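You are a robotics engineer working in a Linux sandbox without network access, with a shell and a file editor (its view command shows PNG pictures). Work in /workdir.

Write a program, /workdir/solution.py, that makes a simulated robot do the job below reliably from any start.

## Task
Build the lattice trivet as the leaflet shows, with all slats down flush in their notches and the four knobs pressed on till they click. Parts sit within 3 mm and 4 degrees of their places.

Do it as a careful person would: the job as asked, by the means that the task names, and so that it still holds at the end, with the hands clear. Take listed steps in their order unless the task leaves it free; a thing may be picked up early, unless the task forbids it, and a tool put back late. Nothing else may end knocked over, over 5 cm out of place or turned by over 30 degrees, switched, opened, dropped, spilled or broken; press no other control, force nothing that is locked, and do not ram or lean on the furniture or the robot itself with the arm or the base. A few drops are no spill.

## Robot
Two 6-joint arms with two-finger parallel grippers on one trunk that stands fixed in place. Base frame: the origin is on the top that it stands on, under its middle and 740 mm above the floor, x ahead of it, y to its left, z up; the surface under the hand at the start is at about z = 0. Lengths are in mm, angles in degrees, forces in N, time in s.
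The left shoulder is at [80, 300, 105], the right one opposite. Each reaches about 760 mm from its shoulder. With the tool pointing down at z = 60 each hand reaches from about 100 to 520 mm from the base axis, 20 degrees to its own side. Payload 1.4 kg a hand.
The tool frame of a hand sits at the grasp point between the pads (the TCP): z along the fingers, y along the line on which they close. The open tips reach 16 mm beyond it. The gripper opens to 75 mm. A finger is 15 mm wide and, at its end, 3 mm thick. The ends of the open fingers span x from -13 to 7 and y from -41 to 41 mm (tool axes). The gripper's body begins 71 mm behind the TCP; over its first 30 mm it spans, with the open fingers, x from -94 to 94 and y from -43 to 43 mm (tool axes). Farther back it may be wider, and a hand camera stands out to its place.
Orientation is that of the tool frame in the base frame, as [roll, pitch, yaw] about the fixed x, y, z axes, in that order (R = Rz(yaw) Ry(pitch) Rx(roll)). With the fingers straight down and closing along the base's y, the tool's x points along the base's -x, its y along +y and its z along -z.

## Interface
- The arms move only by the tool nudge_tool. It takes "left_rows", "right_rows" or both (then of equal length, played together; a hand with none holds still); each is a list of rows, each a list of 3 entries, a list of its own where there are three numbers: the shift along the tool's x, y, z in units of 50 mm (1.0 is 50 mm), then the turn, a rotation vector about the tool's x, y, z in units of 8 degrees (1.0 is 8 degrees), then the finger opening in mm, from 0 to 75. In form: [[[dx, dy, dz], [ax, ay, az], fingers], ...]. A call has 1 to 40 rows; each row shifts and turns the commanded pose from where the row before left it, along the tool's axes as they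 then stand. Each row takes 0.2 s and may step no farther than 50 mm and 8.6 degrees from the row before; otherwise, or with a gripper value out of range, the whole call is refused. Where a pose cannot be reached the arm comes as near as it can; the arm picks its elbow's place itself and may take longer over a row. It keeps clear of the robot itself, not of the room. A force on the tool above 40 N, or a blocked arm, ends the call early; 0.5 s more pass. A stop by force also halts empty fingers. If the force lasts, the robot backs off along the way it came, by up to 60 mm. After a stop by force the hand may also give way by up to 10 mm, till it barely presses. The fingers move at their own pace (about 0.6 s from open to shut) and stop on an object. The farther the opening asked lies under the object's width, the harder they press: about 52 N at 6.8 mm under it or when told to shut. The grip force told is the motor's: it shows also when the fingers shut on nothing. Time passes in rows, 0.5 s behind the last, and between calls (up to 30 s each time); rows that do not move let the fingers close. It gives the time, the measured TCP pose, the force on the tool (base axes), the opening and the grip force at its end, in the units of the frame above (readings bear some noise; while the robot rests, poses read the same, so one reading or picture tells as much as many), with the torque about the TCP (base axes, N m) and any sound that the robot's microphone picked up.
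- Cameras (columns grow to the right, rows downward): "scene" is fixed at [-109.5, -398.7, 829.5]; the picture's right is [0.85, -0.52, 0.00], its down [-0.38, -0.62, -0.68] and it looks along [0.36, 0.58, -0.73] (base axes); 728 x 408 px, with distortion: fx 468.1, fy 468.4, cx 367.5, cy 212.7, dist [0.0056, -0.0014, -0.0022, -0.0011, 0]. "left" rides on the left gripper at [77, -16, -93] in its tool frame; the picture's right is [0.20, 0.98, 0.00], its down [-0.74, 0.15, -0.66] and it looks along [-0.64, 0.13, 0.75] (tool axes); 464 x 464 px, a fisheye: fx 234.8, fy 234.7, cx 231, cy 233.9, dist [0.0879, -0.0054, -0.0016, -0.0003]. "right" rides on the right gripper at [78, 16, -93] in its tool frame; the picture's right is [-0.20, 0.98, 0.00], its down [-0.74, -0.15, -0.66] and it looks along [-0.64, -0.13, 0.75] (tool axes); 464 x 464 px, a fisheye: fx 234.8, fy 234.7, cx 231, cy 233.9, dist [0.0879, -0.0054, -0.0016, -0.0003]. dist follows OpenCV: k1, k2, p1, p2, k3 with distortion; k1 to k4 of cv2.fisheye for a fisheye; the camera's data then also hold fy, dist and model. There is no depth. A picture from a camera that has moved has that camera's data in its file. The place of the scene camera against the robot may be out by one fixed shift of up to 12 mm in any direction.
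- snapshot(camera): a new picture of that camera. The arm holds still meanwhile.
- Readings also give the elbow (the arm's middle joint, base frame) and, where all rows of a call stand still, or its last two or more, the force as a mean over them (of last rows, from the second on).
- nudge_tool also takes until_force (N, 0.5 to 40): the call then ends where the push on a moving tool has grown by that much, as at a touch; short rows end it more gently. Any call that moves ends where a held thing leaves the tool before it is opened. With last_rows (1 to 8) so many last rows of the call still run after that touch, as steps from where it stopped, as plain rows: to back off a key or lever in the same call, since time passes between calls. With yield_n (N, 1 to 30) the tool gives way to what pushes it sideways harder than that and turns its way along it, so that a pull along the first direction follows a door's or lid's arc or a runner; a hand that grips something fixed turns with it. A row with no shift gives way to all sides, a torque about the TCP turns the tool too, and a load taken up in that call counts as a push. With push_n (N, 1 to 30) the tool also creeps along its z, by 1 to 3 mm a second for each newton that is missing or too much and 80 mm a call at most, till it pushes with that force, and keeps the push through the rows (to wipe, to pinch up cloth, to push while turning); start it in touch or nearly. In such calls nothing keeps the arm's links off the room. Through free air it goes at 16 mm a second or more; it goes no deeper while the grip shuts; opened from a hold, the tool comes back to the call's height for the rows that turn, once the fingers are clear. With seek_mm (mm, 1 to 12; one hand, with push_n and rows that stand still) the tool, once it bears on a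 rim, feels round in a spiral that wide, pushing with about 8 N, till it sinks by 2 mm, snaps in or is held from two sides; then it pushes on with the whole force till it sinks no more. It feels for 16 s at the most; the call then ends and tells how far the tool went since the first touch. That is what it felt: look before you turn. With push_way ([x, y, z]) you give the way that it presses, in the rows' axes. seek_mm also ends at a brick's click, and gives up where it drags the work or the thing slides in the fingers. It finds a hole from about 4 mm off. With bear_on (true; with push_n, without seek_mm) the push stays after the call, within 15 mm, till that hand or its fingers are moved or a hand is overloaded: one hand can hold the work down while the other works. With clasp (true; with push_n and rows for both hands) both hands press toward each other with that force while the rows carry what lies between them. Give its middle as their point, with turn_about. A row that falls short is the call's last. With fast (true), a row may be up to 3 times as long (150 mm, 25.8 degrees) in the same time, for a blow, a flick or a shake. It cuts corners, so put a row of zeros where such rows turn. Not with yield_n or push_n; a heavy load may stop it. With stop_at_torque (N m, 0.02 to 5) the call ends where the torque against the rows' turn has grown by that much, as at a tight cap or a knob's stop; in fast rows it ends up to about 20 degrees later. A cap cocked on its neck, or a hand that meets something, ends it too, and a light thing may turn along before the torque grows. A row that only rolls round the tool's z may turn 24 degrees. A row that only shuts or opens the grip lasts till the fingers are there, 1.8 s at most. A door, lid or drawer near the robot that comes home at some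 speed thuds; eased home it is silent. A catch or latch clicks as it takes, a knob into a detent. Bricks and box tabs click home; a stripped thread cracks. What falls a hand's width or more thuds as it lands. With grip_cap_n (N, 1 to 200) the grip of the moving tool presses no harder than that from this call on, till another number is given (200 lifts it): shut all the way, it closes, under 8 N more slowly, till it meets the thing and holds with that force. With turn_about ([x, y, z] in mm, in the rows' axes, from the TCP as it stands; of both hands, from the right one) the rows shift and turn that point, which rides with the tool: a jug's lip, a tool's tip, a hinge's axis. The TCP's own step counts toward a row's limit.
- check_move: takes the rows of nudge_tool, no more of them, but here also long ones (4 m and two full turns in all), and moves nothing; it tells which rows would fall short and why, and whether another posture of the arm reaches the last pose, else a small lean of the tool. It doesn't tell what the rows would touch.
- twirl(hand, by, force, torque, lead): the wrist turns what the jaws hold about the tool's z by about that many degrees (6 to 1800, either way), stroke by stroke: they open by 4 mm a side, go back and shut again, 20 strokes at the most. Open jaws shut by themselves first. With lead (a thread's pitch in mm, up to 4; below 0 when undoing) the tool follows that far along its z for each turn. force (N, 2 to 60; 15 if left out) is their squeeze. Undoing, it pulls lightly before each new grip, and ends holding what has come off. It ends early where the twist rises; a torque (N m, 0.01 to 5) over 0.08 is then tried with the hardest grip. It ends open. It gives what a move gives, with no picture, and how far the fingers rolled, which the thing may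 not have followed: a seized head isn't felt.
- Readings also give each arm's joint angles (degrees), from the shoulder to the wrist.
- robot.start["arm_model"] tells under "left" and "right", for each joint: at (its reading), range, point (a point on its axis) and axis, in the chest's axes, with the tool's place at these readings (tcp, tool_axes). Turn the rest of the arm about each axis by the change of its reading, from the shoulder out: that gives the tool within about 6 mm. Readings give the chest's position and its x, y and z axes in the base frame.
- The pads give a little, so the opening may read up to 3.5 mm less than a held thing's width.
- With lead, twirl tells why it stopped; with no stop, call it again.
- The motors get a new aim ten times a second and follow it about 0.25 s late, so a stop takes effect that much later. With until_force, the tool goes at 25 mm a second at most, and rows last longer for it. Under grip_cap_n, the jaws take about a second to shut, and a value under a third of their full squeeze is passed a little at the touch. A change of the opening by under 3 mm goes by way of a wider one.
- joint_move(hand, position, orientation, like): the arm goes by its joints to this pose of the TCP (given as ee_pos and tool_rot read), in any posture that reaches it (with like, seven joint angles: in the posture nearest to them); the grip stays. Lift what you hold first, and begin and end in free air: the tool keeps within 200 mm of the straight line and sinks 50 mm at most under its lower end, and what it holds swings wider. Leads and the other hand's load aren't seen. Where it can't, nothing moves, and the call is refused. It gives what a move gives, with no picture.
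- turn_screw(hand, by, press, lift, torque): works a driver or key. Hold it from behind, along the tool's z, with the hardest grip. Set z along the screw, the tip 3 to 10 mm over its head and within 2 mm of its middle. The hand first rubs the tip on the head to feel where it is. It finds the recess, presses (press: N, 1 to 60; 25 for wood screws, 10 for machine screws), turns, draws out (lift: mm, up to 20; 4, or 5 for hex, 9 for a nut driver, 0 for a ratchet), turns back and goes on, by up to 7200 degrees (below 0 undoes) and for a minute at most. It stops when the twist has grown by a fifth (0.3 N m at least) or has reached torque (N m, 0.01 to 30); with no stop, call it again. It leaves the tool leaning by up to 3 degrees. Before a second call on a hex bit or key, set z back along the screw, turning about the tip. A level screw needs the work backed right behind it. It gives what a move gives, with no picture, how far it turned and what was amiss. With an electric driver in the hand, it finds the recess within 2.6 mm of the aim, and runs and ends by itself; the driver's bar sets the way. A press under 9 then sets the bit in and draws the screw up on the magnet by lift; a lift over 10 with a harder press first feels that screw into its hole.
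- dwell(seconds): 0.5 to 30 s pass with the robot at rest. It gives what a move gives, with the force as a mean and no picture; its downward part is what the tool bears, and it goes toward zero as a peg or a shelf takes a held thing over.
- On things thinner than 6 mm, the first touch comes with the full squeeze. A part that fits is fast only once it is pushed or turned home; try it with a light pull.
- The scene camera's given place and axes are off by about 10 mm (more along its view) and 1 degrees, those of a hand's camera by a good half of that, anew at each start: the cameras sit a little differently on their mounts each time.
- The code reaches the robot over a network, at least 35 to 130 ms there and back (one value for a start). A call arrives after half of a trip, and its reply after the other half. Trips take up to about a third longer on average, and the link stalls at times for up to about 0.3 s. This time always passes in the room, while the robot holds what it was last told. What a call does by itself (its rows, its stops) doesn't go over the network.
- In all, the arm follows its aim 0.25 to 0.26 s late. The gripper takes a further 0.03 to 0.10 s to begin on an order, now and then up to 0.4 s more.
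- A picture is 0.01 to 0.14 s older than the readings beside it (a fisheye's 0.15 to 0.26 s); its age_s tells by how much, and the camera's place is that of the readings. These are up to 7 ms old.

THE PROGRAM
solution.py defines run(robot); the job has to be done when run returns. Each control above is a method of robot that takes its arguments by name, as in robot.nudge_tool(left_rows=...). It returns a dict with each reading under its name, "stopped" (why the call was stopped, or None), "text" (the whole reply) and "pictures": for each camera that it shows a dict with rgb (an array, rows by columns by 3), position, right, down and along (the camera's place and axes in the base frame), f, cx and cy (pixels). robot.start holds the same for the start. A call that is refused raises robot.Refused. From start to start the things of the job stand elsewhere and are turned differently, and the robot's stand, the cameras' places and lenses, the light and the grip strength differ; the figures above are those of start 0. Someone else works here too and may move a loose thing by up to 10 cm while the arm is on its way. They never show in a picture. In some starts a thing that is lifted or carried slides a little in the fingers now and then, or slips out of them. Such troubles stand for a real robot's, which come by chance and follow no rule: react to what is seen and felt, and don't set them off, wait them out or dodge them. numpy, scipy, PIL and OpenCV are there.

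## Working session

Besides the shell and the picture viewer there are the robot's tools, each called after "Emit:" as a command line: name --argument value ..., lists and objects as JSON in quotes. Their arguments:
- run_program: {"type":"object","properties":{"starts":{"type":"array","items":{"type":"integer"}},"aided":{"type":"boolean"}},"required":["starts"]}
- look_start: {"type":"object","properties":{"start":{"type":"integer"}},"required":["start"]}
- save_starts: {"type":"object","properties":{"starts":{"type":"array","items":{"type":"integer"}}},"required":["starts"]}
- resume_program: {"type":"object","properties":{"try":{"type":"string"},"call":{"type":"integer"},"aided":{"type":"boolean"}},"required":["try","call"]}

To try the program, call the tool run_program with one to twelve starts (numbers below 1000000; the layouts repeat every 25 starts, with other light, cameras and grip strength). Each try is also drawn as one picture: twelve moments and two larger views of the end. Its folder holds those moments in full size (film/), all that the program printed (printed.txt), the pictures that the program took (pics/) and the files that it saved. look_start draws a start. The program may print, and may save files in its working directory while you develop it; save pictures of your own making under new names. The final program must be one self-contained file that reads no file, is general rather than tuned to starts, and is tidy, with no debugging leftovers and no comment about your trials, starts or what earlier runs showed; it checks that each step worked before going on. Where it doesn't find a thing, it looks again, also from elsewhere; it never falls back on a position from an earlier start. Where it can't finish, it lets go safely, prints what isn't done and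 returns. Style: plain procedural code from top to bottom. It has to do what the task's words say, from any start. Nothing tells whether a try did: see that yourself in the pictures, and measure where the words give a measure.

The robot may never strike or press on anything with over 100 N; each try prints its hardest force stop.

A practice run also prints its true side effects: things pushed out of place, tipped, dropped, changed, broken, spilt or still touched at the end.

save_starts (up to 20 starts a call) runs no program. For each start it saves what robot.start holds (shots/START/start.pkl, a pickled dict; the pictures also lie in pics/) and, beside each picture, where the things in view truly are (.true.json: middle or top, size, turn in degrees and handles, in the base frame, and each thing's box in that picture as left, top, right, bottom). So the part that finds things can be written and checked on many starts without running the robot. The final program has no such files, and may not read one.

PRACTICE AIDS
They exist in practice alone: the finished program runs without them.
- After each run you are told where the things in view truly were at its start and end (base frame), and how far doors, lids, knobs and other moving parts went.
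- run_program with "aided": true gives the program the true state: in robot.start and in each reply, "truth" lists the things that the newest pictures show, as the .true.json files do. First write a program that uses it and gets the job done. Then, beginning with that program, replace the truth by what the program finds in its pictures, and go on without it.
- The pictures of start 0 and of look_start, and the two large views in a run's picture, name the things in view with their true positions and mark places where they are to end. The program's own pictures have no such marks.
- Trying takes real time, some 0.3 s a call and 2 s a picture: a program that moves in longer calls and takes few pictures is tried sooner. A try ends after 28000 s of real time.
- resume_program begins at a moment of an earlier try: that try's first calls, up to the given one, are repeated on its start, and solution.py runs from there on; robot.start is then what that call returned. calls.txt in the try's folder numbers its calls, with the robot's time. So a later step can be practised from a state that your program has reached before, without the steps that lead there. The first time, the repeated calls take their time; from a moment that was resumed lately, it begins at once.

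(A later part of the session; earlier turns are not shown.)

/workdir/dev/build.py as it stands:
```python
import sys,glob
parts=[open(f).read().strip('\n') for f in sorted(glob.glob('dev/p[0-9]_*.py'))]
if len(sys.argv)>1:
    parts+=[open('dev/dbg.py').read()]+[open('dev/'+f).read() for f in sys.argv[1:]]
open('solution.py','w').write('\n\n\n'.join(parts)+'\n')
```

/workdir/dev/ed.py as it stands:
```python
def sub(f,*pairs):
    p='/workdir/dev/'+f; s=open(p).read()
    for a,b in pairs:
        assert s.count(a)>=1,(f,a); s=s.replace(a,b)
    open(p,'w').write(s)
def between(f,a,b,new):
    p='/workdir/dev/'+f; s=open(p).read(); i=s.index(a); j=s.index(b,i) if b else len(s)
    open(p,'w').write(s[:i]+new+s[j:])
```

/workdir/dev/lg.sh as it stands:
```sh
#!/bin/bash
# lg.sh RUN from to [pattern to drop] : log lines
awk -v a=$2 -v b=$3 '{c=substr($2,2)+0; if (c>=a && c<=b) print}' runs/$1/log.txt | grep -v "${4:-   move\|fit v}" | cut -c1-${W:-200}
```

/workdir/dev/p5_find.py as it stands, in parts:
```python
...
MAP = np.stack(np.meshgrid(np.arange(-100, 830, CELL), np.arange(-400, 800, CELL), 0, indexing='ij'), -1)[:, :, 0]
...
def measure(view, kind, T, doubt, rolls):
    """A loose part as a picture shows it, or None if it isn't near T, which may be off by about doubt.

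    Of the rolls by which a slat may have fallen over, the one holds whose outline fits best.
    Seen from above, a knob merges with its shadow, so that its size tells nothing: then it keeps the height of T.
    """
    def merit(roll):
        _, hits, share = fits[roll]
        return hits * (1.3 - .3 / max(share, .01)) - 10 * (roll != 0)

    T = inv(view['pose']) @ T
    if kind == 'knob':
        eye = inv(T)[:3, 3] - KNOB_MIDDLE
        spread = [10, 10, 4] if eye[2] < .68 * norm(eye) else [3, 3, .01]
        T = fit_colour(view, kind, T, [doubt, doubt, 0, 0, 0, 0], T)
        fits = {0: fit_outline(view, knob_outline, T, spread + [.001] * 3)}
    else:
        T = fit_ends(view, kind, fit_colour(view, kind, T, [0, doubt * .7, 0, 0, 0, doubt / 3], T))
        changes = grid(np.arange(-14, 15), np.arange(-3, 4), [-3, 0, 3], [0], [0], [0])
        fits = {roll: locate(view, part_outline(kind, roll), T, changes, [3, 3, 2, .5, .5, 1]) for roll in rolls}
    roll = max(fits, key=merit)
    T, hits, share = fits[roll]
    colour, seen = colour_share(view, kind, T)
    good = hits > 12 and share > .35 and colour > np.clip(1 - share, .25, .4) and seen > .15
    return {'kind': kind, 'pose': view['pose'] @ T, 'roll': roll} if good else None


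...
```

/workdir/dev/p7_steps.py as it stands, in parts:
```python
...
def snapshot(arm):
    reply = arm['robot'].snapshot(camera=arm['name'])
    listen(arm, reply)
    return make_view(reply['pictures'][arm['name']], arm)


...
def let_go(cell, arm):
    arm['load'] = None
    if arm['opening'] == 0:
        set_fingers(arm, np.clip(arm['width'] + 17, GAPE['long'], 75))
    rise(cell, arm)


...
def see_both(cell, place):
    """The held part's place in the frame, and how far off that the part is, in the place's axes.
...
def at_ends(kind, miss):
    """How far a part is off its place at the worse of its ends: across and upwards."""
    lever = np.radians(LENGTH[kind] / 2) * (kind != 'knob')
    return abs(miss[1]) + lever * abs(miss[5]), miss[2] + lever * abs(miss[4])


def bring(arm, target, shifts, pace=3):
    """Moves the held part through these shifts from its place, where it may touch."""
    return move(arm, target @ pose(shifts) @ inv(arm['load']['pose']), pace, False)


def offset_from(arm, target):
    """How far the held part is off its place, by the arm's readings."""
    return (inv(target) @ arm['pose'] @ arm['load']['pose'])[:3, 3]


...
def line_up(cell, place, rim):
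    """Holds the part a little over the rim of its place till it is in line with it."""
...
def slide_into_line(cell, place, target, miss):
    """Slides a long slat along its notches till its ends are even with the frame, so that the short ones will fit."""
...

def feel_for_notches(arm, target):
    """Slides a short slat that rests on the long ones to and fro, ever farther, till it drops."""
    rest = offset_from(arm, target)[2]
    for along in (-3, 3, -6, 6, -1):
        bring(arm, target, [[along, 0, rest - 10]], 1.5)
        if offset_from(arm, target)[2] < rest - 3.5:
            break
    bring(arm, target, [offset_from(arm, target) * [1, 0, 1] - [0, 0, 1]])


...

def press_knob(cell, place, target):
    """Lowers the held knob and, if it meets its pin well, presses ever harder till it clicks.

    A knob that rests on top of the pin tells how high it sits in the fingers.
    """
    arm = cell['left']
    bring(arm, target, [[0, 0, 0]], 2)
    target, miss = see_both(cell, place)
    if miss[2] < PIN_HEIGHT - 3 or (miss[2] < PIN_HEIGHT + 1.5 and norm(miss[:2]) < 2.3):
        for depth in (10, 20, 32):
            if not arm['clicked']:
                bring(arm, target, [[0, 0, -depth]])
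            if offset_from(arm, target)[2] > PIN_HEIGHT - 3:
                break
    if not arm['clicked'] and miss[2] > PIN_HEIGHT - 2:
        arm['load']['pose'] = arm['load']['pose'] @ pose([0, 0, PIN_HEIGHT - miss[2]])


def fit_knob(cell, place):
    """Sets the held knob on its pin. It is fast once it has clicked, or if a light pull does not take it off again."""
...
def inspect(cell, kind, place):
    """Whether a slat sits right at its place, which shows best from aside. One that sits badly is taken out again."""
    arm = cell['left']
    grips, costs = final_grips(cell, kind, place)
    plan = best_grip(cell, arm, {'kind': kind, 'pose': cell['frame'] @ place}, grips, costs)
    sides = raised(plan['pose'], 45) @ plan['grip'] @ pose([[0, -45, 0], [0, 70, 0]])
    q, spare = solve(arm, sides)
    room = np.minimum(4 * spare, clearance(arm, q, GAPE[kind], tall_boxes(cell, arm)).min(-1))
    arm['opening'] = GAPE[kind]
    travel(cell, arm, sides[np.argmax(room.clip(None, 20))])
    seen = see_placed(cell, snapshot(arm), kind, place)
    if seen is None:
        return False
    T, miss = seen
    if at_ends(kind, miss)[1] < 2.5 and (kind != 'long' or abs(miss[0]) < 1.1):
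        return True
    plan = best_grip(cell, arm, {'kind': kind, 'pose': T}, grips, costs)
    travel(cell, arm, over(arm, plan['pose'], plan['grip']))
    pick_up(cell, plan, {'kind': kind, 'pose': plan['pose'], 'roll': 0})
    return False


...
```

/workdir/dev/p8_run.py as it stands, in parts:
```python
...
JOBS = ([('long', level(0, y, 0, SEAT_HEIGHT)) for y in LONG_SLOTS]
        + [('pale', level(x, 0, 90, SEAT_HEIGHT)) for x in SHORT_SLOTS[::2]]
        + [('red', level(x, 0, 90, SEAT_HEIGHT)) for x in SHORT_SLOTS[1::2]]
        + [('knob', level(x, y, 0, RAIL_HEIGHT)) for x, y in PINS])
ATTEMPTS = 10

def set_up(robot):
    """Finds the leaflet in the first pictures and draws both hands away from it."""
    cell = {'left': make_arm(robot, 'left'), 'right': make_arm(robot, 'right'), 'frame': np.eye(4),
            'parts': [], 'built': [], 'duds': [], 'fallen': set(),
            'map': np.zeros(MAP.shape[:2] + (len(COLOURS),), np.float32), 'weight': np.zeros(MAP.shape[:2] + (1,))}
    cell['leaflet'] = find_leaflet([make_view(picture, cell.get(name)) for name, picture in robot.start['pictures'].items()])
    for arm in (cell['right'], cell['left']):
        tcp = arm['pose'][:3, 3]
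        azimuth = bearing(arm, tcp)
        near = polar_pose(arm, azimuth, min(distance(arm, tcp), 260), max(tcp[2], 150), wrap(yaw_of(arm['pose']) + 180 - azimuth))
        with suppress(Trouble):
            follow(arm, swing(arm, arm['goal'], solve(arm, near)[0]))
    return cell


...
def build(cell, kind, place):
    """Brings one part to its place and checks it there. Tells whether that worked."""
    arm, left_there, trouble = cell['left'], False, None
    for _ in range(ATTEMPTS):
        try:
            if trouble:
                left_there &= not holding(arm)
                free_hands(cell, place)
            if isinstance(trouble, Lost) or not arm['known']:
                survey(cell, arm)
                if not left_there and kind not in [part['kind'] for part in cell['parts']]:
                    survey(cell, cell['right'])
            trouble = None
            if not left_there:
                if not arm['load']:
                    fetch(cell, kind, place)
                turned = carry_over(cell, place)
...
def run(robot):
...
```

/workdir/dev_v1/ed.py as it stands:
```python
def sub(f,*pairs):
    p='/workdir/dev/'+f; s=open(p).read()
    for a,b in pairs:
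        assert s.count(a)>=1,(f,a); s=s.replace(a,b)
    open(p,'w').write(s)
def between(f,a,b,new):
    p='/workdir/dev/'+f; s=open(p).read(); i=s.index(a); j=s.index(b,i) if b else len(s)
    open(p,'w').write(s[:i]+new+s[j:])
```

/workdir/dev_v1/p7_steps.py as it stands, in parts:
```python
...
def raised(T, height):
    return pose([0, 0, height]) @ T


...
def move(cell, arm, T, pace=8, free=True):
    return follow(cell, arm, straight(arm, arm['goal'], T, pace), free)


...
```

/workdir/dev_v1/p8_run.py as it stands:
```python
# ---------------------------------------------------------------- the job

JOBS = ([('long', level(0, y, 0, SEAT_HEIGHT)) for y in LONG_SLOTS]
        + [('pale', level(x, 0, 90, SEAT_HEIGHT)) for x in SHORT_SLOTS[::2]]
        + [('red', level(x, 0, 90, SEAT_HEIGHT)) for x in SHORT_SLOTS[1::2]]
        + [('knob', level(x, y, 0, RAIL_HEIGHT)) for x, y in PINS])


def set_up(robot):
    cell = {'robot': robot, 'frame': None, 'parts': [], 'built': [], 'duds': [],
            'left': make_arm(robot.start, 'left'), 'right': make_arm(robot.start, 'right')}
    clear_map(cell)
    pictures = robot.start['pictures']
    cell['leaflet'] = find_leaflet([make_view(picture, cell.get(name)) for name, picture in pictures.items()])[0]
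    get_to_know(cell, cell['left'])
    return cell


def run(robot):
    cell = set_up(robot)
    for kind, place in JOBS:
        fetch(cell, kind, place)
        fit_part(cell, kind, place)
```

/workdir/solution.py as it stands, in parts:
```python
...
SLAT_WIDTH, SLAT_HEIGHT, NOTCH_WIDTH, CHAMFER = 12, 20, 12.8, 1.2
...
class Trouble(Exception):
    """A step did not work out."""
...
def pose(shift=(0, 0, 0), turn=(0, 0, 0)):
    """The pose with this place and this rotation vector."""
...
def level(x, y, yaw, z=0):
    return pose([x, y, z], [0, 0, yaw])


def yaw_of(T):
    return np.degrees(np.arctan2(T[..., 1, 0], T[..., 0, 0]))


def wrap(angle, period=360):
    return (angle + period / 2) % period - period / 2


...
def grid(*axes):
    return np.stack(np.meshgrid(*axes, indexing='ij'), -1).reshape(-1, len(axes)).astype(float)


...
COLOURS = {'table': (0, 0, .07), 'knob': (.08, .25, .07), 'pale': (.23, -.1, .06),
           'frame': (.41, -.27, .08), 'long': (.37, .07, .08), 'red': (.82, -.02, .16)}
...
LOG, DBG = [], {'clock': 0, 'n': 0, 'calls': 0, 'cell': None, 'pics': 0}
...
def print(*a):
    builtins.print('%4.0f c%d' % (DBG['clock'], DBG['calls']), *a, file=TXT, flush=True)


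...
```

```bash
cd /workdir; cp -r dev dev_v10; python3 - <<'E'
import sys; sys.path.insert(0,'/workdir/dev')
from ed import *
between('p7_steps.py','def feel_for_notches','def press_knob','''def feel_for_notches(arm, target, shifts, sunk):
    """Slides a slat that rests beside its notches through these shifts, till it has sunk to this height."""
    for shift in shifts:
        if offset_from(arm, target)[2] > sunk:
            bring(arm, target, [shift], 1.5)


def fit_slat(cell, place):
    """Lowers the held slat into its notches, deep enough to be let go."""
    arm = cell['left']
    kind = arm['load']['kind']
    if kind == 'long':
        place = pose([-cell['creep'], 0, 0]) @ place
    for _ in range(4):
        target = line_up(cell, place, SLAT_HEIGHT)
        bring(arm, target, [[0, 0, SLAT_HEIGHT - 8]])
        drift = offset_from(arm, target)[1]
        across = np.copysign(2.5, drift) * np.array([-1, 1, -2, 2]) - drift
        feel_for_notches(arm, target, grid([0], across, [SLAT_HEIGHT - 8]), SLAT_HEIGHT - 5.5)
        if offset_from(arm, target)[2] < SLAT_HEIGHT - 3.5:
            bring(arm, target, [[0, 0, -3]])
        target, miss = see_both(cell, place)
        if at_ends(kind, miss)[1] < SLAT_HEIGHT - 5:
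            if kind == 'long':
                slide_into_line(cell, place, target, miss)
            elif miss[2] > 6:
                feel_for_notches(arm, target, grid([-3, 3, -6, 6, -1], [0], [miss[2] - 10]), miss[2] - 3.5)
                bring(arm, target, [offset_from(arm, target) * [1, 0, 1] - [0, 0, 1]])
            return
        move(arm, [raised(arm['pose'], SLAT_HEIGHT + 9 - 2 * miss[2] + at_ends(kind, miss)[1])], 5, False)
    raise Trouble('the %s slat does not go into its notches' % kind)


''')
sub('p7_steps.py',('''    if at_ends(kind, miss)[1] < 2.5 and (kind != 'long' or abs(miss[0]) < 1.1):
        return True
''','''    if at_ends(kind, miss)[1] < 2.5:
        if kind == 'long':
            cell['creep'] = np.clip(cell['creep'] + .6 * miss[0], -3, 3)
        if kind != 'long' or abs(miss[0]) < 1.1:
            return True
'''),('''    """Whether a slat sits right at its place, which shows best from aside. One that sits badly is taken out again."""''',
'''    """Whether a slat sits right at its place, which shows best from aside. One that sits badly is taken out again.

    How far a long slat has crept along its notches is allowed for with the next one.
    """'''),('for depth in (10, 20, 32):','for depth in (10, 20, 32, 45, 60):'))
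sub('p8_run.py',("'fallen': set(),","'fallen': set(), 'creep': 0,"),
 ("    for _ in range(ATTEMPTS):\n","    for attempt in range(ATTEMPTS):\n"))
sub('p5_find.py',("share > .35 and colour","share > (.2 if kind == 'knob' else .35) and colour"))
E
cat > dev/mkres.py <<'E'
# mkres.py RUN ID body.py : solution.py that goes on from a logged state
import sys,pickle,base64,subprocess
L=pickle.load(open('runs/%s/log.pkl'%sys.argv[1],'rb')); i=int(sys.argv[2])
c=[e['cell'] for t,e in L if t=='state' and e['id']==i][-1]
open('dev/x_res.py','w').write('''import base64
def restore(robot):
    cell = pickle.loads(base64.b64decode(%r))
    cell.setdefault('creep', 0)
    cell['map'] = np.zeros(MAP.shape[:2] + (len(COLOURS),), np.float32); cell['weight'] = np.zeros(MAP.shape[:2] + (1,))
    for n in ('left', 'right'): cell[n]['robot'] = robot
    DBG['calls'] = %d
    arm = cell['left']
    kind, place = JOBS[len(cell['built'])]
    if arm['load']:
        T = inv(cell['frame']) @ arm['pose'] @ arm['load']['pose']
        turn = wrap(yaw_of(T) - yaw_of(place))
        turned = place @ level(0, 0, turn if kind == 'knob' else 180 * (abs(turn) > 90))
    return cell, arm, kind, place, turned
DBG['limit'] = 2500
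'''%(base64.b64encode(pickle.dumps(c)),i))
subprocess.run(['python3','dev/build.py','x_res.py',sys.argv[3]])
E
cat > dev/y_slat.py <<'E'
def main(robot):
    cell, arm, kind, place, turned = restore(robot)
    for n, off in enumerate([(0, 0), (1.8, 0), (-1.8, 0), (.8, .6), (-.8, .6), (0, 0)]):
        print('TEST', off)
        fit_slat(cell, turned @ level(0, *off))
        print('DONE')
        move(arm, [raised(arm['pose'], 32)], 5, False)
E
python3 dev/mkres.py 027_start320 78 y_slat.py
```

```text
(no output)
```

Emit:
resume_program --try "027_start320" --call 78 --aided true

```text
start 320: the program ran to its end; ended at 335 s after 92 calls; force stops 0; side effects: tv long0 is still touched; picture: runs/028_start320/film.png
truly, at the start (base frame, mm): trivet frame middle [387.0, 161.0, 18.0], turned -135.0 degrees; long slat middle [325.0, 434.0, 10.0], turned -107.0 degrees; long slat middle [411.0, 380.0, 10.0], turned -138.0 degrees; long slat middle [527.0, 420.0, 10.0], turned -135.0 degrees; long slat middle [670.0, 280.0, 10.0], turned -135.0 degrees; short slat middle [123.0, -7.0, 10.0], turned -53.0 degrees; short slat middle [159.0, 140.0, 10.0], turned -47.0 degrees; short slat middle [228.0, 15.0, 10.0], turned -49.0 degrees; short slat middle [160.0, -129.0, 10.0], turned -43.0 degrees; short slat middle [179.0, -2.0, 10.0], turned -45.0 degrees; corner knob middle [716.0, 241.0, 11.0], turned 58.0 degrees; corner knob middle [643.0, 168.0, 11.0], turned 66.0 degrees; corner knob middle [601.0, 145.0, 11.0], turned 51.0 degrees; corner knob middle [568.0, 278.0, 11.0], turned 56.0 degrees; art brush middle [258.0, -416.0, 125.0], turned -20.0 degrees; art brush middle [261.0, -429.0, 126.0], turned -17.0 degrees
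truly, at the end (base frame, mm): trivet frame middle [387.0, 161.0, 18.0], turned -135.0 degrees; long slat middle [424.0, 119.0, 48.0], turned -134.0 degrees; long slat middle [411.0, 380.0, 10.0], turned -138.0 degrees; long slat middle [527.0, 420.0, 10.0], turned -135.0 degrees; long slat middle [670.0, 280.0, 10.0], turned -135.0 degrees; short slat middle [123.0, -7.0, 10.0], turned -53.0 degrees; short slat middle [159.0, 140.0, 10.0], turned -47.0 degrees; short slat middle [228.0, 15.0, 10.0], turned -49.0 degrees; short slat middle [160.0, -129.0, 10.0], turned -43.0 degrees; short slat middle [179.0, -2.0, 10.0], turned -45.0 degrees; corner knob middle [716.0, 241.0, 11.0], turned 58.0 degrees; corner knob middle [643.0, 168.0, 11.0], turned 66.0 degrees; corner knob middle [601.0, 145.0, 11.0], turned 51.0 degrees; corner knob middle [568.0, 278.0, 11.0], turned 56.0 degrees; leaflet middle [487.0, -108.0, 133.0], turned -129.0 degrees; art brush middle [258.0, -416.0, 125.0], turned -20.0 degrees
```

```bash
cd /workdir; cat > dev/sh.sh <<'E'
#!/bin/bash
grep "TEST\|DONE\|HEIGHT\|MISS\|Trace\|Error\|Trouble\|STOP\|PRESSED\|TEXT" runs/$1/log.txt | uniq | cut -d' ' -f2- | sed 's/ load.*//' | tr -s ' ' | cut -c1-110
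E
chmod +x dev/sh.sh; dev/sh.sh 028_start320
```

```text
 0 c78 TEST (0, 0)
 0 c79 MISS [ 0.75 0.04 25.11 -0.15 0.1 -0.11] frame (386,162,46)
165 c80 HEIGHT [ 0.25 -1.66 17.12]
167 c81 HEIGHT [ 0.34 -1.38 16.73]
169 c82 HEIGHT [-0.8 -1.96 15.99]
172 c83 HEIGHT [ 0.18 -1.2 16.49]
174 c84 HEIGHT [-2.53 -2.48 15.21]
177 c86 MISS [-2.01 -1.53 8.58 -1.59 3.89 0.29] frame (387,161,45)
181 c88 MISS [-2.47 -0.72 33.55 -0.95 4.29 0.24] frame (387,161,45)
184 c90 MISS [-1.57 -0.74 27.19 0.07 -0.03 -0.34] frame (387,162,46)
188 c92 MISS [-2.09 1.81 22.17 0.48 0.14 -0.16] frame (387,162,46)
191 c94 MISS [-1.07 0.78 25.12 -0.05 0.34 -0.01] frame (387,162,46)
194 c95 HEIGHT [-1.11 -0.43 12.42]
196 c97 MISS [-0.36 -0.27 1.35 -0.03 0.09 -0.27] frame (387,161,46)
196 c97 DONE
200 c98 TEST (1.8, 0)
200 c99 MISS [-0.79 -1.23 27.57 0.45 0.24 -0.3 ] frame (387,161,45)
203 c101 MISS [-0.19 0.04 24.65 0.06 -0.18 -0.08] frame (387,161,45)
206 c102 HEIGHT [ 0.11 0.13 18.88]
208 c103 HEIGHT [-0.14 0.06 18.74]
210 c104 HEIGHT [ 0.2 0.27 19.08]
213 c105 HEIGHT [-0.75 -0.4 18.68]
216 c106 HEIGHT [ 0.14 -0.2 19.18]
216 c107 MISS [-0.44 0.28 19.6 -1.45 -1.01 -0.05] frame (387,162,45)
219 c109 MISS [-1.5 2.62 26.32 -0.82 -0.73 -0.07] frame (387,161,45)
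222 c111 MISS [-1.49 -0.61 25.84 -0.24 -0.09 -0.25] frame (387,162,46)
225 c113 MISS [ 1.43 1.17 24.12 0.31 0.24 0.18] frame (387,161,45)
229 c115 MISS [-0.9 0.65 23.75 0.16 -0. -0.06] frame (387,161,45)
232 c116 HEIGHT [ 0.16 0.27 18.97]
234 c117 HEIGHT [-0.83 -0.06 18.77]
236 c118 HEIGHT [ 1.29 -1.68 13.87]
239 c120 MISS [ 0.13 -2.15 -0.23 -0.49 -0.31 -0.34] frame (387,162,46)
239 c120 DONE
242 c121 TEST (-1.8, 0)
242 c122 MISS [-0.14 4.16 25.84 0.29 -1.14 -0.44] frame (387,161,46)
245 c124 MISS [-0.99 1.58 23.3 0.32 0.06 0.08] frame (387,161,46)
249 c126 MISS [-0.62 1.67 23.2 0.41 0. -0.13] frame (387,161,46)
252 c128 MISS [-0.01 -0.24 24.03 0.08 -0.23 0.11] frame (387,161,46)
255 c129 HEIGHT [ 1.37 -2.04 18.09]
257 c130 HEIGHT [ 1.41 -1.96 18.09]
260 c131 HEIGHT [ 0.41 -2.2 17.78]
262 c132 HEIGHT [ 1.57 -1.61 18.09]
265 c133 HEIGHT [ 0.19 -2.28 17.89]
265 c134 MISS [ 0.33 -2.12 19.25 -0.68 -1.16 0.13] frame (387,161,46)
268 c136 MISS [ 0.03 -1.04 27.12 -0.33 -1.29 0.13] frame (386,161,46)
271 c138 MISS [-1.1 -1.75 28.25 -0.64 0.13 -0.11] frame (386,161,46)
275 c140 MISS [ 0.05 -1.92 26.76 -0.68 -0.04 -0.03] frame (386,161,46)
278 c142 MISS [ 1.88 -0.08 24.26 0.25 -0.49 0.09] frame (386,161,46)
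281 c143 HEIGHT [-1.14 0.13 14.93]
283 c144 HEIGHT [-1.36 -0.32 14.93]
285 c145 HEIGHT [-1.02 -0.15 15.37]
288 c146 HEIGHT [-2.43 -0.56 14.4 ]
290 c148 MISS [-3.27 -0.49 10.01 -1.22 3.05 0.34] frame (387,161,45)
294 c150 MISS [-3.7 0.77 30.11 -0.98 3.55 0.31] frame (386,161,46)
297 c152 MISS [ 0.45 -1.56 26.8 -0.11 0.32 0.17] frame (386,161,45)
301 c154 MISS [-1.21 -0.1 26.07 -0.26 -0.19 -0.09] frame (387,162,46)
304 c155 HEIGHT [-1.67 0.59 15.97]
306 c156 HEIGHT [-2.1 0.16 15.63]
308 c157 HEIGHT [-1.5 0.35 16.22]
310 c158 HEIGHT [-2.7 -0.21 15.44]
313 c159 HEIGHT [-1.52 0.47 16.37]
316 c161 MISS [-2.71 0.22 9.49 -0.78 3.61 0.05] frame (387,161,46)
320 c163 MISS [-3.28 1.31 29.98 -0.49 3.6 0.03] frame (386,161,46)
323 c165 MISS [-1.89 0.48 21.94 0.52 0.39 0.06] frame (387,161,46)
326 c166 HEIGHT [-2.53 0. 14.57]
328 c167 HEIGHT [-2.89 -0.21 14.47]
331 c169 MISS [-2.22 -0.24 10.86 -0.24 2.58 0.08] frame (387,161,45)
334 c170 Traceback (most recent call last):
 raise Trouble('the %s slat does not go into its notches' % kind)
the long slat does not go into its notches
```

```bash
cd /workdir; cat > dev/y_slat.py <<'E'
def main(robot):
    cell, arm, kind, place, turned = restore(robot)
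    for depth, amps in [(3, [-4, 4, -7, 7]), (6, [-8, 8, -12, 12])]:
      for off in [1.8, -1.8, .9, -.9]:
        print('TEST', depth, off)
        target = line_up(cell, turned @ level(0, off, 0), SLAT_HEIGHT) @ level(0, -off, 0)
        bring(arm, target, [[0, off, SLAT_HEIGHT - 8]])
        _, drift, rest = offset_from(arm, target)
        feel_for_notches(arm, target, grid([0], np.sign(drift) * np.array(amps), [rest - depth]), max(rest - depth * .7, 14.5))
        bring(arm, target, [[0, 0, SLAT_HEIGHT - 8]])
        offset_from(arm, target)
        see_both(cell, turned)
        print('DONE')
        move(arm, [raised(arm['pose'], 20)], 5, False)
E
python3 dev/mkres.py 027_start320 78 y_slat.py
```

```text
(no output)
```

Emit:
resume_program --try "027_start320" --call 78

```text
start 320: the program ran to its end; ended at 324 s after 84 calls; force stops 0; side effects: tv long0 is still touched; picture: runs/029_start320/film.png
truly, at the start (base frame, mm): trivet frame middle [387.0, 161.0, 18.0], turned -135.0 degrees; long slat middle [325.0, 434.0, 10.0], turned -107.0 degrees; long slat middle [411.0, 380.0, 10.0], turned -138.0 degrees; long slat middle [527.0, 420.0, 10.0], turned -135.0 degrees; long slat middle [670.0, 280.0, 10.0], turned -135.0 degrees; short slat middle [123.0, -7.0, 10.0], turned -53.0 degrees; short slat middle [159.0, 140.0, 10.0], turned -47.0 degrees; short slat middle [228.0, 15.0, 10.0], turned -49.0 degrees; short slat middle [160.0, -129.0, 10.0], turned -43.0 degrees; short slat middle [179.0, -2.0, 10.0], turned -45.0 degrees; corner knob middle [716.0, 241.0, 11.0], turned 58.0 degrees; corner knob middle [643.0, 168.0, 11.0], turned 66.0 degrees; corner knob middle [601.0, 145.0, 11.0], turned 51.0 degrees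; corner knob middle [568.0, 278.0, 11.0], turned 56.0 degrees; art brush middle [258.0, -416.0, 125.0], turned -20.0 degrees; art brush middle [261.0, -429.0, 126.0], turned -17.0 degrees
truly, at the end (base frame, mm): trivet frame middle [384.0, 164.0, 18.0], turned -134.0 degrees; long slat middle [418.0, 122.0, 51.0], turned -134.0 degrees; long slat middle [411.0, 380.0, 10.0], turned -138.0 degrees; long slat middle [527.0, 420.0, 10.0], turned -135.0 degrees; long slat middle [670.0, 280.0, 10.0], turned -135.0 degrees; short slat middle [123.0, -7.0, 10.0], turned -53.0 degrees; short slat middle [159.0, 140.0, 10.0], turned -47.0 degrees; short slat middle [228.0, 15.0, 10.0], turned -49.0 degrees; short slat middle [160.0, -129.0, 10.0], turned -43.0 degrees; short slat middle [179.0, -2.0, 10.0], turned -45.0 degrees; corner knob middle [716.0, 241.0, 11.0], turned 58.0 degrees; corner knob middle [643.0, 168.0, 11.0], turned 66.0 degrees; corner knob middle [601.0, 145.0, 11.0], turned 51.0 degrees; corner knob middle [568.0, 278.0, 11.0], turned 56.0 degrees; leaflet middle [487.0, -108.0, 133.0], turned -129.0 degrees; art brush middle [258.0, -416.0, 125.0], turned -20.0 degrees
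```

```bash
cd /workdir; dev/sh.sh 029_start320 | grep -B1 -A1 "HEIGHT\|TEST" | grep -v "^--"
```

```text
 0 c78 TEST 3 1.8
 0 c79 MISS [ 1.46 -1.68 24.42 -0.13 -0.37 -0.25] frame (386,162,46)
165 c81 MISS [-0.81 -0.07 26.44 -0.17 0.29 0.27] frame (387,162,46)
168 c82 HEIGHT [ 1.37 1.45 19.03]
171 c83 HEIGHT [ 0.57 0.1 19.28]
173 c84 HEIGHT [ 2.5 1.45 19.23]
176 c85 HEIGHT [ 0.4 -0.52 19.29]
182 c87 HEIGHT [-0.37 -1.68 17.83]
182 c88 MISS [ 1.95 -1.05 17.53 -0.94 -0.82 0.11] frame (386,161,45)
182 c88 DONE
185 c89 TEST 3 -1.8
185 c90 MISS [ 2.1 0.97 36.43 -0.67 -0.89 0.01] frame (387,161,45)
199 c98 MISS [ 1.51 0.54 23.49 0.42 -0.31 -0.04] frame (387,161,45)
202 c99 HEIGHT [-0.6 -0.2 11.08]
204 c100 HEIGHT [0.68 0.08 9.68]
204 c101 MISS [-0.02 -0.14 9.21 0.45 -0.12 -0.39] frame (387,162,46)
204 c101 DONE
206 c102 TEST 3 0.9
206 c103 MISS [-0.21 -0.66 27.52 0.75 0.38 -0.33] frame (386,162,45)
214 c107 MISS [ 0.15 -0.45 24.79 -0.36 -0.62 -0.15] frame (387,162,46)
217 c108 HEIGHT [ 0.54 0.02 12.48]
219 c109 HEIGHT [ 0.08 0.28 11.64]
219 c110 MISS [ 0.42 -0.11 10.6 0.5 -1.31 -0.34] frame (387,162,46)
219 c110 DONE
221 c111 TEST 3 -0.9
221 c112 MISS [-0.24 1.38 28.06 0.82 -0.82 -0.42] frame (386,162,46)
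228 c116 MISS [ 0.91 -0.26 26.08 -0.17 -0.09 -0.11] frame (387,161,45)
231 c117 HEIGHT [-0.23 -0.07 12.47]
233 c118 HEIGHT [-0.02 -0.18 12.57]
233 c119 MISS [-0.18 -0.27 12.35 -0.11 0.18 -0.35] frame (386,161,45)
233 c119 DONE
236 c120 TEST 6 1.8
236 c121 MISS [-0.49 -2.72 31.9 0.15 1.03 -0.15] frame (387,161,45)
240 c123 MISS [-0.54 0.04 24.31 0.08 -0.15 -0.16] frame (386,161,45)
243 c124 HEIGHT [ 0.06 2.34 18.8 ]
246 c125 HEIGHT [-0.79 -1.01 17.09]
249 c126 HEIGHT [ 1.72 2.49 10.12]
251 c127 HEIGHT [-1.06 1.54 11.89]
251 c128 MISS [-1.46 -0.32 11.96 0.35 -1.06 -0.4 ] frame (386,163,46)
251 c128 DONE
254 c129 TEST 6 -1.8
254 c130 MISS [-2.3 3.04 28.24 0.63 -0.7 -0.28] frame (385,163,46)
257 c132 MISS [ 0.87 0.44 25.28 -0.19 -0.2 0.03] frame (385,163,45)
260 c133 HEIGHT [-0.11 -1.79 15.78]
263 c134 HEIGHT [-0.31 -0.68 15.48]
267 c135 HEIGHT [-3.71 -2.91 13.98]
269 c136 HEIGHT [-2.21 -2.35 14.84]
269 c137 MISS [-3.31 -2.08 15.34 -0.68 1.12 0.27] frame (386,163,45)
269 c137 DONE
272 c138 TEST 6 0.9
272 c139 MISS [-3.63 -1.14 30. -0.4 0.94 0.26] frame (385,163,46)
282 c145 MISS [-0.66 -0.27 26.82 -0.21 -0.27 0.02] frame (386,163,46)
286 c146 HEIGHT [-0.74 1.15 17.61]
288 c147 HEIGHT [-1.72 -0.07 17.42]
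292 c148 HEIGHT [ 0.98 1.61 16.57]
296 c149 HEIGHT [-1.46 -0.19 17.03]
303 c151 HEIGHT [-3.18 2.75 11.1 ]
303 c152 MISS [-2.97 -0.37 11.8 1.07 -1.02 -0.48] frame (383,165,46)
303 c152 DONE
306 c153 TEST 6 -0.9
306 c154 MISS [-5.57 1.08 29.75 0.8 -0.97 -0.54] frame (383,165,46)
310 c156 MISS [-0.78 0.36 24.05 0.32 -0.31 0.04] frame (383,165,46)
312 c157 HEIGHT [-2.14 -1.79 14.96]
315 c158 HEIGHT [-1.81 -0.79 15.01]
319 c159 HEIGHT [-4.45 -2.4 13.46]
321 c160 HEIGHT [-3.81 -2.08 14.73]
321 c161 MISS [-4.79 -2.21 14.64 -0.52 1.4 0.22] frame (383,165,46)
```

```bash
cd /workdir; python3 - <<'E'
import sys; sys.path.insert(0,'/workdir/dev')
from ed import *
between('p7_steps.py','def feel_for_notches','def press_knob','''def feel_for_notches(arm, target):
    """Slides a short slat that rests on the long ones to and fro, ever farther, till it drops."""
    rest = offset_from(arm, target)[2]
    for along in (-3, 3, -6, 6, -1):
        bring(arm, target, [[along, 0, rest - 10]], 1.5)
        if offset_from(arm, target)[2] < rest - 3.5:
            break
    bring(arm, target, [offset_from(arm, target) * [1, 0, 1] - [0, 0, 1]])


def fit_slat(cell, place):
    """Lowers the held slat into its notches, deep enough to be let go. After a miss, it aims to the other side."""
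    arm = cell['left']
    kind = arm['load']['kind']
    aim = place = pose([-cell['creep'] * (kind == 'long'), 0, 0]) @ place
    for _ in range(6):
        target = line_up(cell, aim, SLAT_HEIGHT)
        bring(arm, target, [[0, 0, SLAT_HEIGHT - 8]])
        if offset_from(arm, target)[2] < SLAT_HEIGHT - 3.5:
            bring(arm, target, [[0, 0, -3]])
        target, miss = see_both(cell, place)
        if at_ends(kind, miss)[1] < SLAT_HEIGHT - 5:
            if kind == 'long':
                slide_into_line(cell, place, target, miss)
            elif miss[2] > 6:
                feel_for_notches(arm, target)
            return
        aim = aim @ level(0, -np.clip(miss[1], -.7, .7), -np.clip(miss[5], -.25, .25))
        move(arm, [raised(arm['pose'], SLAT_HEIGHT + 9 - 2 * miss[2] + at_ends(kind, miss)[1])], 5, False)
    raise Trouble('the %s slat does not go into its notches' % kind)


''')
E
cat > dev/y_slat.py <<'E'
def main(robot):
    cell, arm, kind, place, turned = restore(robot)
    for n in range(6):
        print('TEST', n)
        with suppress(Trouble):
            fit_slat(cell, turned)
            print('DONE')
            move(arm, [raised(arm['pose'], 32)], 5, False)
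E
python3 dev/mkres.py 027_start320 78 y_slat.py; grep -n "PRESSED" runs/027_start320/log.txt runs/027_start324/log.txt | cut -c1-80;  W=150 dev/lg.sh 027_start324 468 500 "fit v\|LOAD\|colour\|parts" | sed 's/ load.*//' | tr -s ' '| tail -32
```

```text
runs/027_start320/log.txt:1522:1290 c667   PRESSED True
runs/027_start320/log.txt:1584:1349 c695   PRESSED False
runs/027_start320/log.txt:1634:1381 c710   PRESSED False
runs/027_start320/log.txt:1670:1404 c721   PRESSED False
runs/027_start320/log.txt:1747:1475 c754   PRESSED True
runs/027_start320/log.txt:1825:1550 c791   PRESSED True
runs/027_start320/log.txt:1911:1635 c831   PRESSED True
runs/027_start324/log.txt:1099: 879 c442   PRESSED True
runs/027_start324/log.txt:1152: 935 c468   PRESSED False
runs/027_start324/log.txt:1195: 962 c481   PRESSED False
runs/027_start324/log.txt:1245: 993 c496   PRESSED False
runs/027_start324/log.txt:1350:1080 c537   PRESSED True
runs/027_start324/log.txt:1429:1160 c575   PRESSED True
runs/027_start324/log.txt:1524:1254 c619   PRESSED True
 957 c479 HEIGHT [-1.02 0.27 0.62]
 959 c480 move 4 z22 miss [ 0.59 0.48 20.14 1.4 -1.2 -0.37] F [3.5, -3.6, 8.9] w 20.6
 959 c480 HEIGHT [-1.27 0.39 0.25]
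 962 c481 move 5 z10 miss [ 0.47 0.25 31.24 1.73 -1.91 -0.58] F [1.8, -2.8, 14.1] w 20.6
 962 c481 HEIGHT [-1.2 0.51 -0.61]
 962 c481 PRESSED False
 962 c481 HEIGHT [-1.03 0.74 -0.38]
 966 c482 move 11 z41 miss [ 0.6 0.48 7.84 0.02 -1.05 -0.07] F [-6.6, 2.1, 0.3] w 20.6
 968 c483 move 6 z58 miss [ 0.9 -0.1 6.66 0.06 -0.96 -0.05] F [-0.9, 0.6, 0.6] w 20.6
 968 c484 MISS [-0.09 1.22 22.94 0.64 0.64 -0.23] frame (366,176,45)
 968 c485 MISS [-0.08 1.19 22.82 0.62 0.63 -0.23] frame (366,176,45)
 973 c486 move 7 z55 miss [ 0.36 -0.22 0.29 -0.07 -0.13 -0.13] F [2.7, -1.7, 1.0] w 20.6
 973 c487 MISS [-0.81 0.29 13. 0.35 -0.11 -0.02] frame (366,176,44)
 978 c488 move 7 z55 miss [-0.74 -1.59 -2.53 -0.17 0.13 0.15] F [0.8, -1.0, 0.6] w 20.6
 978 c489 MISS [ 1.17 -0.04 10.37 0. -0.27 0.2 ] frame (365,175,44)
 982 c490 move 7 z55 miss [ 0.09 -1.14 -0.8 0.22 -0.09 0.08] F [3.4, -1.5, 0.4] w 20.6
 982 c491 MISS [ 0.74 0.29 12.34 -0.11 0.23 0.13] frame (366,175,44)
 985 c492 move 7 z42 miss [ 0.4 0.1 1.72 0.39 -0.19 0.21] F [0.2, 0.3, 1.9] w 20.6
 985 c493 MISS [-0.32 0.49 2.25 0.14 0.52 0.2 ] frame (365,175,44)
 989 c494 move 4 z32 miss [ 0.97 1.07 11.12 0.85 -0.8 0.04] F [4.3, -3.4, 7.1] w 20.6
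 989 c494 HEIGHT [-1.75 0.39 1.19]
 991 c495 move 4 z22 miss [ 1.08 1.12 20.62 1.28 -1.77 -0.21] F [3.2, -3.4, 9.8] w 20.6
 991 c495 HEIGHT [-2.1 0.63 0.74]
 993 c496 move 4 z10 miss [ 0.81 0.87 31.94 1.88 -2.6 -0.54] F [0.8, -3.7, 13.0] w 20.6
 993 c496 HEIGHT [-2.03 0.6 0.13]
 993 c496 PRESSED False
 993 c496 HEIGHT [-2.06 0.41 -0.37]
 997 c497 move 11 z41 miss [ 0.96 -0.9 11.97 -0.11 -1.48 -0.11] F [-0.5, 0.5, 1.3] w 20.6
1000 c498 move 6 z58 miss [-0.13 -0.67 7.76 -0.03 -1.08 -0.05] F [-0.7, -0.1, 0.9] w 20.6
1000 c499 MISS [ 1.8 0.72 24.3 0.86 0.71 -0.17] frame (366,176,44)
1000 c499 knob part: the knob does not go onto its pin
1003 c500 move 6 z86 miss [-1.01 0.12 -0.28 0.38 0.04 -0.05] F [-1.1, 0.4, -0.2] w 20.6
```

Emit:
resume_program --try "027_start320" --call 78

```text
start 320: the program ran to its end; ended at 335 s after 102 calls; force stops 0; side effects: tv long0 is still touched; picture: runs/030_start320/film.png
truly, at the start (base frame, mm): trivet frame middle [387.0, 161.0, 18.0], turned -135.0 degrees; long slat middle [325.0, 434.0, 10.0], turned -107.0 degrees; long slat middle [411.0, 380.0, 10.0], turned -138.0 degrees; long slat middle [527.0, 420.0, 10.0], turned -135.0 degrees; long slat middle [670.0, 280.0, 10.0], turned -135.0 degrees; short slat middle [123.0, -7.0, 10.0], turned -53.0 degrees; short slat middle [159.0, 140.0, 10.0], turned -47.0 degrees; short slat middle [228.0, 15.0, 10.0], turned -49.0 degrees; short slat middle [160.0, -129.0, 10.0], turned -43.0 degrees; short slat middle [179.0, -2.0, 10.0], turned -45.0 degrees; corner knob middle [716.0, 241.0, 11.0], turned 58.0 degrees; corner knob middle [643.0, 168.0, 11.0], turned 66.0 degrees; corner knob middle [601.0, 145.0, 11.0], turned 51.0 degrees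; corner knob middle [568.0, 278.0, 11.0], turned 56.0 degrees; art brush middle [258.0, -416.0, 125.0], turned -20.0 degrees; art brush middle [261.0, -429.0, 126.0], turned -17.0 degrees
truly, at the end (base frame, mm): trivet frame middle [388.0, 161.0, 18.0], turned -135.0 degrees; long slat middle [425.0, 123.0, 44.0], turned -135.0 degrees; long slat middle [411.0, 380.0, 10.0], turned -138.0 degrees; long slat middle [527.0, 420.0, 10.0], turned -135.0 degrees; long slat middle [670.0, 280.0, 10.0], turned -135.0 degrees; short slat middle [123.0, -7.0, 10.0], turned -53.0 degrees; short slat middle [159.0, 140.0, 10.0], turned -47.0 degrees; short slat middle [228.0, 15.0, 10.0], turned -49.0 degrees; short slat middle [160.0, -129.0, 10.0], turned -43.0 degrees; short slat middle [179.0, -2.0, 10.0], turned -45.0 degrees; corner knob middle [716.0, 241.0, 11.0], turned 58.0 degrees; corner knob middle [643.0, 168.0, 11.0], turned 66.0 degrees; corner knob middle [601.0, 145.0, 11.0], turned 51.0 degrees; corner knob middle [568.0, 278.0, 11.0], turned 56.0 degrees; leaflet middle [487.0, -108.0, 133.0], turned -129.0 degrees; art brush middle [258.0, -416.0, 125.0], turned -20.0 degrees
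```

```bash
cd /workdir; dev/sh.sh 030_start320 | grep -A1 "HEIGHT" | grep -v "^--"; grep -c DONE runs/030_start320/log.txt
```

```text
165 c80 HEIGHT [-0.05 -1.83 17.04]
165 c81 MISS [ 0.03 -1.14 16.31 -0.3 -0.05 -0.01] frame (387,162,45)
174 c86 HEIGHT [ 1.34 0.09 18.81]
174 c87 MISS [ 0.69 0.89 18.79 0.08 -1.06 -0.06] frame (387,162,46)
184 c92 HEIGHT [ 0.4 -0.14 12.51]
186 c94 MISS [ 0.53 -0.41 0.5 0.07 -0.09 -0.12] frame (387,162,46)
203 c103 HEIGHT [ 0.13 0.79 18.8 ]
203 c104 MISS [-0.12 0.81 18.8 0.22 -0.84 -0.01] frame (387,162,46)
216 c111 HEIGHT [-0.77 0.68 14.62]
218 c113 MISS [-1.31 -0.29 0.77 0.02 -0.23 -0.47] frame (387,162,46)
235 c122 HEIGHT [ 1.47 -0.54 12.97]
238 c124 MISS [ 1.39 -0.26 0.51 -0.22 -0.56 -0.36] frame (387,162,45)
261 c137 HEIGHT [ 1.02 0.3 17.22]
261 c138 MISS [ 0.36 0.54 18.23 -0.03 -1.41 0.14] frame (387,161,45)
274 c145 HEIGHT [ 0.03 0.56 12.47]
277 c147 MISS [-0.21 -0.45 -0.08 -0.12 -0.24 -0.44] frame (387,161,45)
283 c150 HEIGHT [-0.74 0.89 18.94]
283 c151 MISS [-1.49 1.73 19.92 0.36 -0.42 -0.26] frame (387,161,45)
293 c156 HEIGHT [ 0.49 0.98 15.24]
295 c158 MISS [-0.61 0.54 7.47 -0.06 -3.14 0.42] frame (387,161,45)
313 c167 HEIGHT [-0.38 0.31 17.63]
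313 c168 MISS [-1.32 0.67 17.79 0.16 -1.02 0.27] frame (387,162,46)
325 c175 HEIGHT [-0.16 0.59 11.49]
328 c177 MISS [-1.28 -0.32 0.58 0.03 -0.1 -0.26] frame (386,161,46)
6
```

```bash
cd /workdir; python3 - <<'E'
import sys; sys.path.insert(0,'/workdir/dev')
from ed import *
sub('p8_run.py',("if isinstance(trouble, Lost) or not arm['known']:","if isinstance(trouble, Lost) or not arm['known'] or (trouble and attempt % 3 == 0):"),("ATTEMPTS = 10","ATTEMPTS = 14"))
E
cat > dev/y_knob.py <<'E'
def main(robot):
    cell, arm, kind, place, turned = restore(robot)
    fit_knob(cell, turned)
    let_go(cell, arm)
    snapshot(arm)
E
python3 dev/mkres.py 027_start324 491 y_knob.py;  W=230 dev/lg.sh 027_start320 362 425 "fit v\|LOAD\|colour\|   move" | sed 's/ load.*//' | tr -s ' '| head -40; W=200 dev/lg.sh 027_start320 555 575 "fit v\|LOAD\|colour\|   move\|parts" | tr -s ' '
```

```text
 706 c364 PLACED long [ 0.07 -0.15 -0.11 0.03 -0.15 0.03]
 706 c364 BUILT long
 706 c364 PLAN long left (670,288,45) x-18/l-44 cost 71 False cpu 0.1
 711 c367 parts l(672,288,45)0.56 p(180,-5,135)0.95 p(230,12,132)0.92 p(122,-12,128)0.79 r(162,-135,138)0.88 r(162,138,135)0.84 k(645,172,0)1.10 k(600,152,0)1.09 k(720,250,0)1.07 k(568,285,0)0.98 cpu 1.3
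 711 c367 SEEN long (0, '(670,282,45)', np.float64(-0.1)) [0]
 711 c367 PLAN long left (670,282,45) x-18/l-44 cost 37 False cpu 0.1
 716 c369 SEEN long (0, '(712,338,45)', np.float64(-1.1)) [0]
 716 c369 take TROUBLE the long part has gone
 716 c369 long part: the long part has gone
 719 c371 parts l(465,90,45)0.43 p(180,-5,135)0.95 p(230,12,132)0.92 p(122,-12,128)0.79 r(162,-135,138)0.88 r(162,138,135)0.84 k(645,172,0)1.10 k(600,152,0)1.09 k(720,250,0)1.07 k(568,285,0)0.92 cpu 1.3
 719 c371 plan_fetch TROUBLE no long part is in sight and within reach
 719 c371 long part: no long part is in sight and within reach
 719 c372 parts l(465,90,45)0.46 p(180,-5,135)0.95 p(230,12,132)0.92 p(122,-12,128)0.79 r(162,-135,138)0.88 r(162,138,135)0.84 k(645,172,0)1.10 k(600,152,0)1.09 k(715,248,0)1.07 k(568,285,0)0.88 cpu 1.4
 762 c396 parts l(465,92,45)0.42 p(228,18,132)0.98 p(180,-5,135)0.90 p(122,-12,128)0.82 r(162,-135,138)0.89 r(162,138,135)0.80 k(562,288,0)1.10 k(648,172,0)1.06 k(602,150,0)1.02 k(710,250,0)0.96 cpu 1.0
 762 c396 KNOWN left [ 0.04 -0.04 -0.16 0.63 1.23 -2.13 -0.19 0.19 -0.25] cam [ 0.14 -0.5 5.6 0.09 0.19 -0.51] frame (386,166,46) leaflet (414,-46,-39) cpu 9.8
 762 c396 plan_fetch TROUBLE no long part is in sight and within reach
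 762 c396 long part: no long part is in sight and within reach
 814 c423 parts l(715,338,45)0.54 p(235,5,132)0.90 p(180,-5,135)0.87 p(120,-10,125)0.72 r(160,-135,138)0.82 r(162,138,132)0.82 k(570,282,0)1.13 k(600,150,0)1.11 k(718,248,0)1.07 k(645,172,0)1.03 cpu 1.0
 814 c423 KNOWN left [ 0.04 0.05 -0.46 0.71 0.87 -2.24 -0.27 0.32 -0.25] cam [ 0.14 -0.5 5.6 0.09 0.19 -0.51] frame (386,166,45) leaflet (416,-46,-38) cpu 14.8
 814 c423 PLAN long left (715,338,45) x-56/l-44 cost 75 False cpu 0.1
1079 c556 SEEN red (0, '(157,142,133)', np.float64(0.5)) [0]
1079 c556 PLAN red left (157,142,-47) x-35/l10 cost -9 True cpu 0.2
1083 c558 SEEN red (0, '(157,141,-47)', np.float64(0.5)) [0]
1088 c560 fingers left 11.4
1093 c563 HANGS [-34.61 -0.22 29.96 0.09 18.96 -0.21]
1093 c563 TAKEN red 11.3 [-2.37 0.33 -3.55 0.1 -8.96 -0.2 ]
1093 c563 red part: the part cannot reach its place as it is held
1106 c569 fingers left 28.1
1110 c570 PUT
1110 c570 PLAN red left (168,130,-118) x-35/l0 cost 2 True cpu 0.2
1113 c573 SEEN red (0, '(169,133,63)', np.float64(0.2)) [0]
1113 c573 PLAN red left (169,133,-117) x-35/l0 cost -19 True cpu 0.2
1117 c575 SEEN red (0, '(170,135,-117)', np.float64(0.5)) [0]
```

Emit:
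resume_program --try "027_start324" --call 491

```text
start 324: the program ran to its end; ended at 1081 s after 52 calls; force stops 0; side effects: tv knob2 is still touched; picture: runs/031_start324/film.png
truly, at the start (base frame, mm): trivet frame middle [372.0, 172.0, 18.0], turned -136.0 degrees; long slat middle [347.0, 410.0, 10.0], turned -121.0 degrees; long slat middle [525.0, 469.0, 10.0], turned -126.0 degrees; long slat middle [552.0, 400.0, 10.0], turned -129.0 degrees; long slat middle [609.0, 373.0, 10.0], turned -137.0 degrees; short slat middle [144.0, -40.0, 10.0], turned -45.0 degrees; short slat middle [262.0, 55.0, 10.0], turned -40.0 degrees; short slat middle [184.0, 62.0, 10.0], turned -48.0 degrees; short slat middle [117.0, -126.0, 10.0], turned -14.0 degrees; short slat middle [191.0, -36.0, 10.0], turned -47.0 degrees; corner knob middle [729.0, 310.0, 11.0], turned 6.0 degrees; corner knob middle [660.0, 270.0, 11.0], turned 28.0 degrees; corner knob middle [608.0, 316.0, 11.0], turned 39.0 degrees; corner knob middle [549.0, 254.0, 11.0], turned 29.0 degrees; art brush middle [258.0, -416.0, 125.0], turned -20.0 degrees; art brush middle [261.0, -429.0, 126.0], turned -17.0 degrees
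truly, at the end (base frame, mm): trivet frame middle [373.0, 171.0, 18.0], turned -136.0 degrees; long slat middle [410.0, 133.0, 18.0], turned -136.0 degrees; long slat middle [385.0, 159.0, 18.0], turned 44.0 degrees; long slat middle [137.0, 175.0, 6.0], turned -132.0 degrees; long slat middle [335.0, 210.0, 18.0], turned -136.0 degrees; short slat middle [427.0, 224.0, 18.0], turned -46.0 degrees; short slat middle [345.0, 145.0, 18.0], turned -46.0 degrees; short slat middle [186.0, 59.0, 10.0], turned -49.0 degrees; short slat middle [400.0, 198.0, 18.0], turned -46.0 degrees; short slat middle [179.0, 26.0, 10.0], turned -48.0 degrees; corner knob middle [729.0, 310.0, 11.0], turned 6.0 degrees; corner knob middle [660.0, 270.0, 11.0], turned 28.0 degrees; corner knob middle [515.0, 182.0, 54.0], turned 40.0 degrees; corner knob middle [391.0, 316.0, 40.0], turned 135.0 degrees; leaflet middle [536.0, -26.0, 133.0], turned -136.0 degrees; art brush middle [258.0, -416.0, 125.0], turned -20.0 degrees
```

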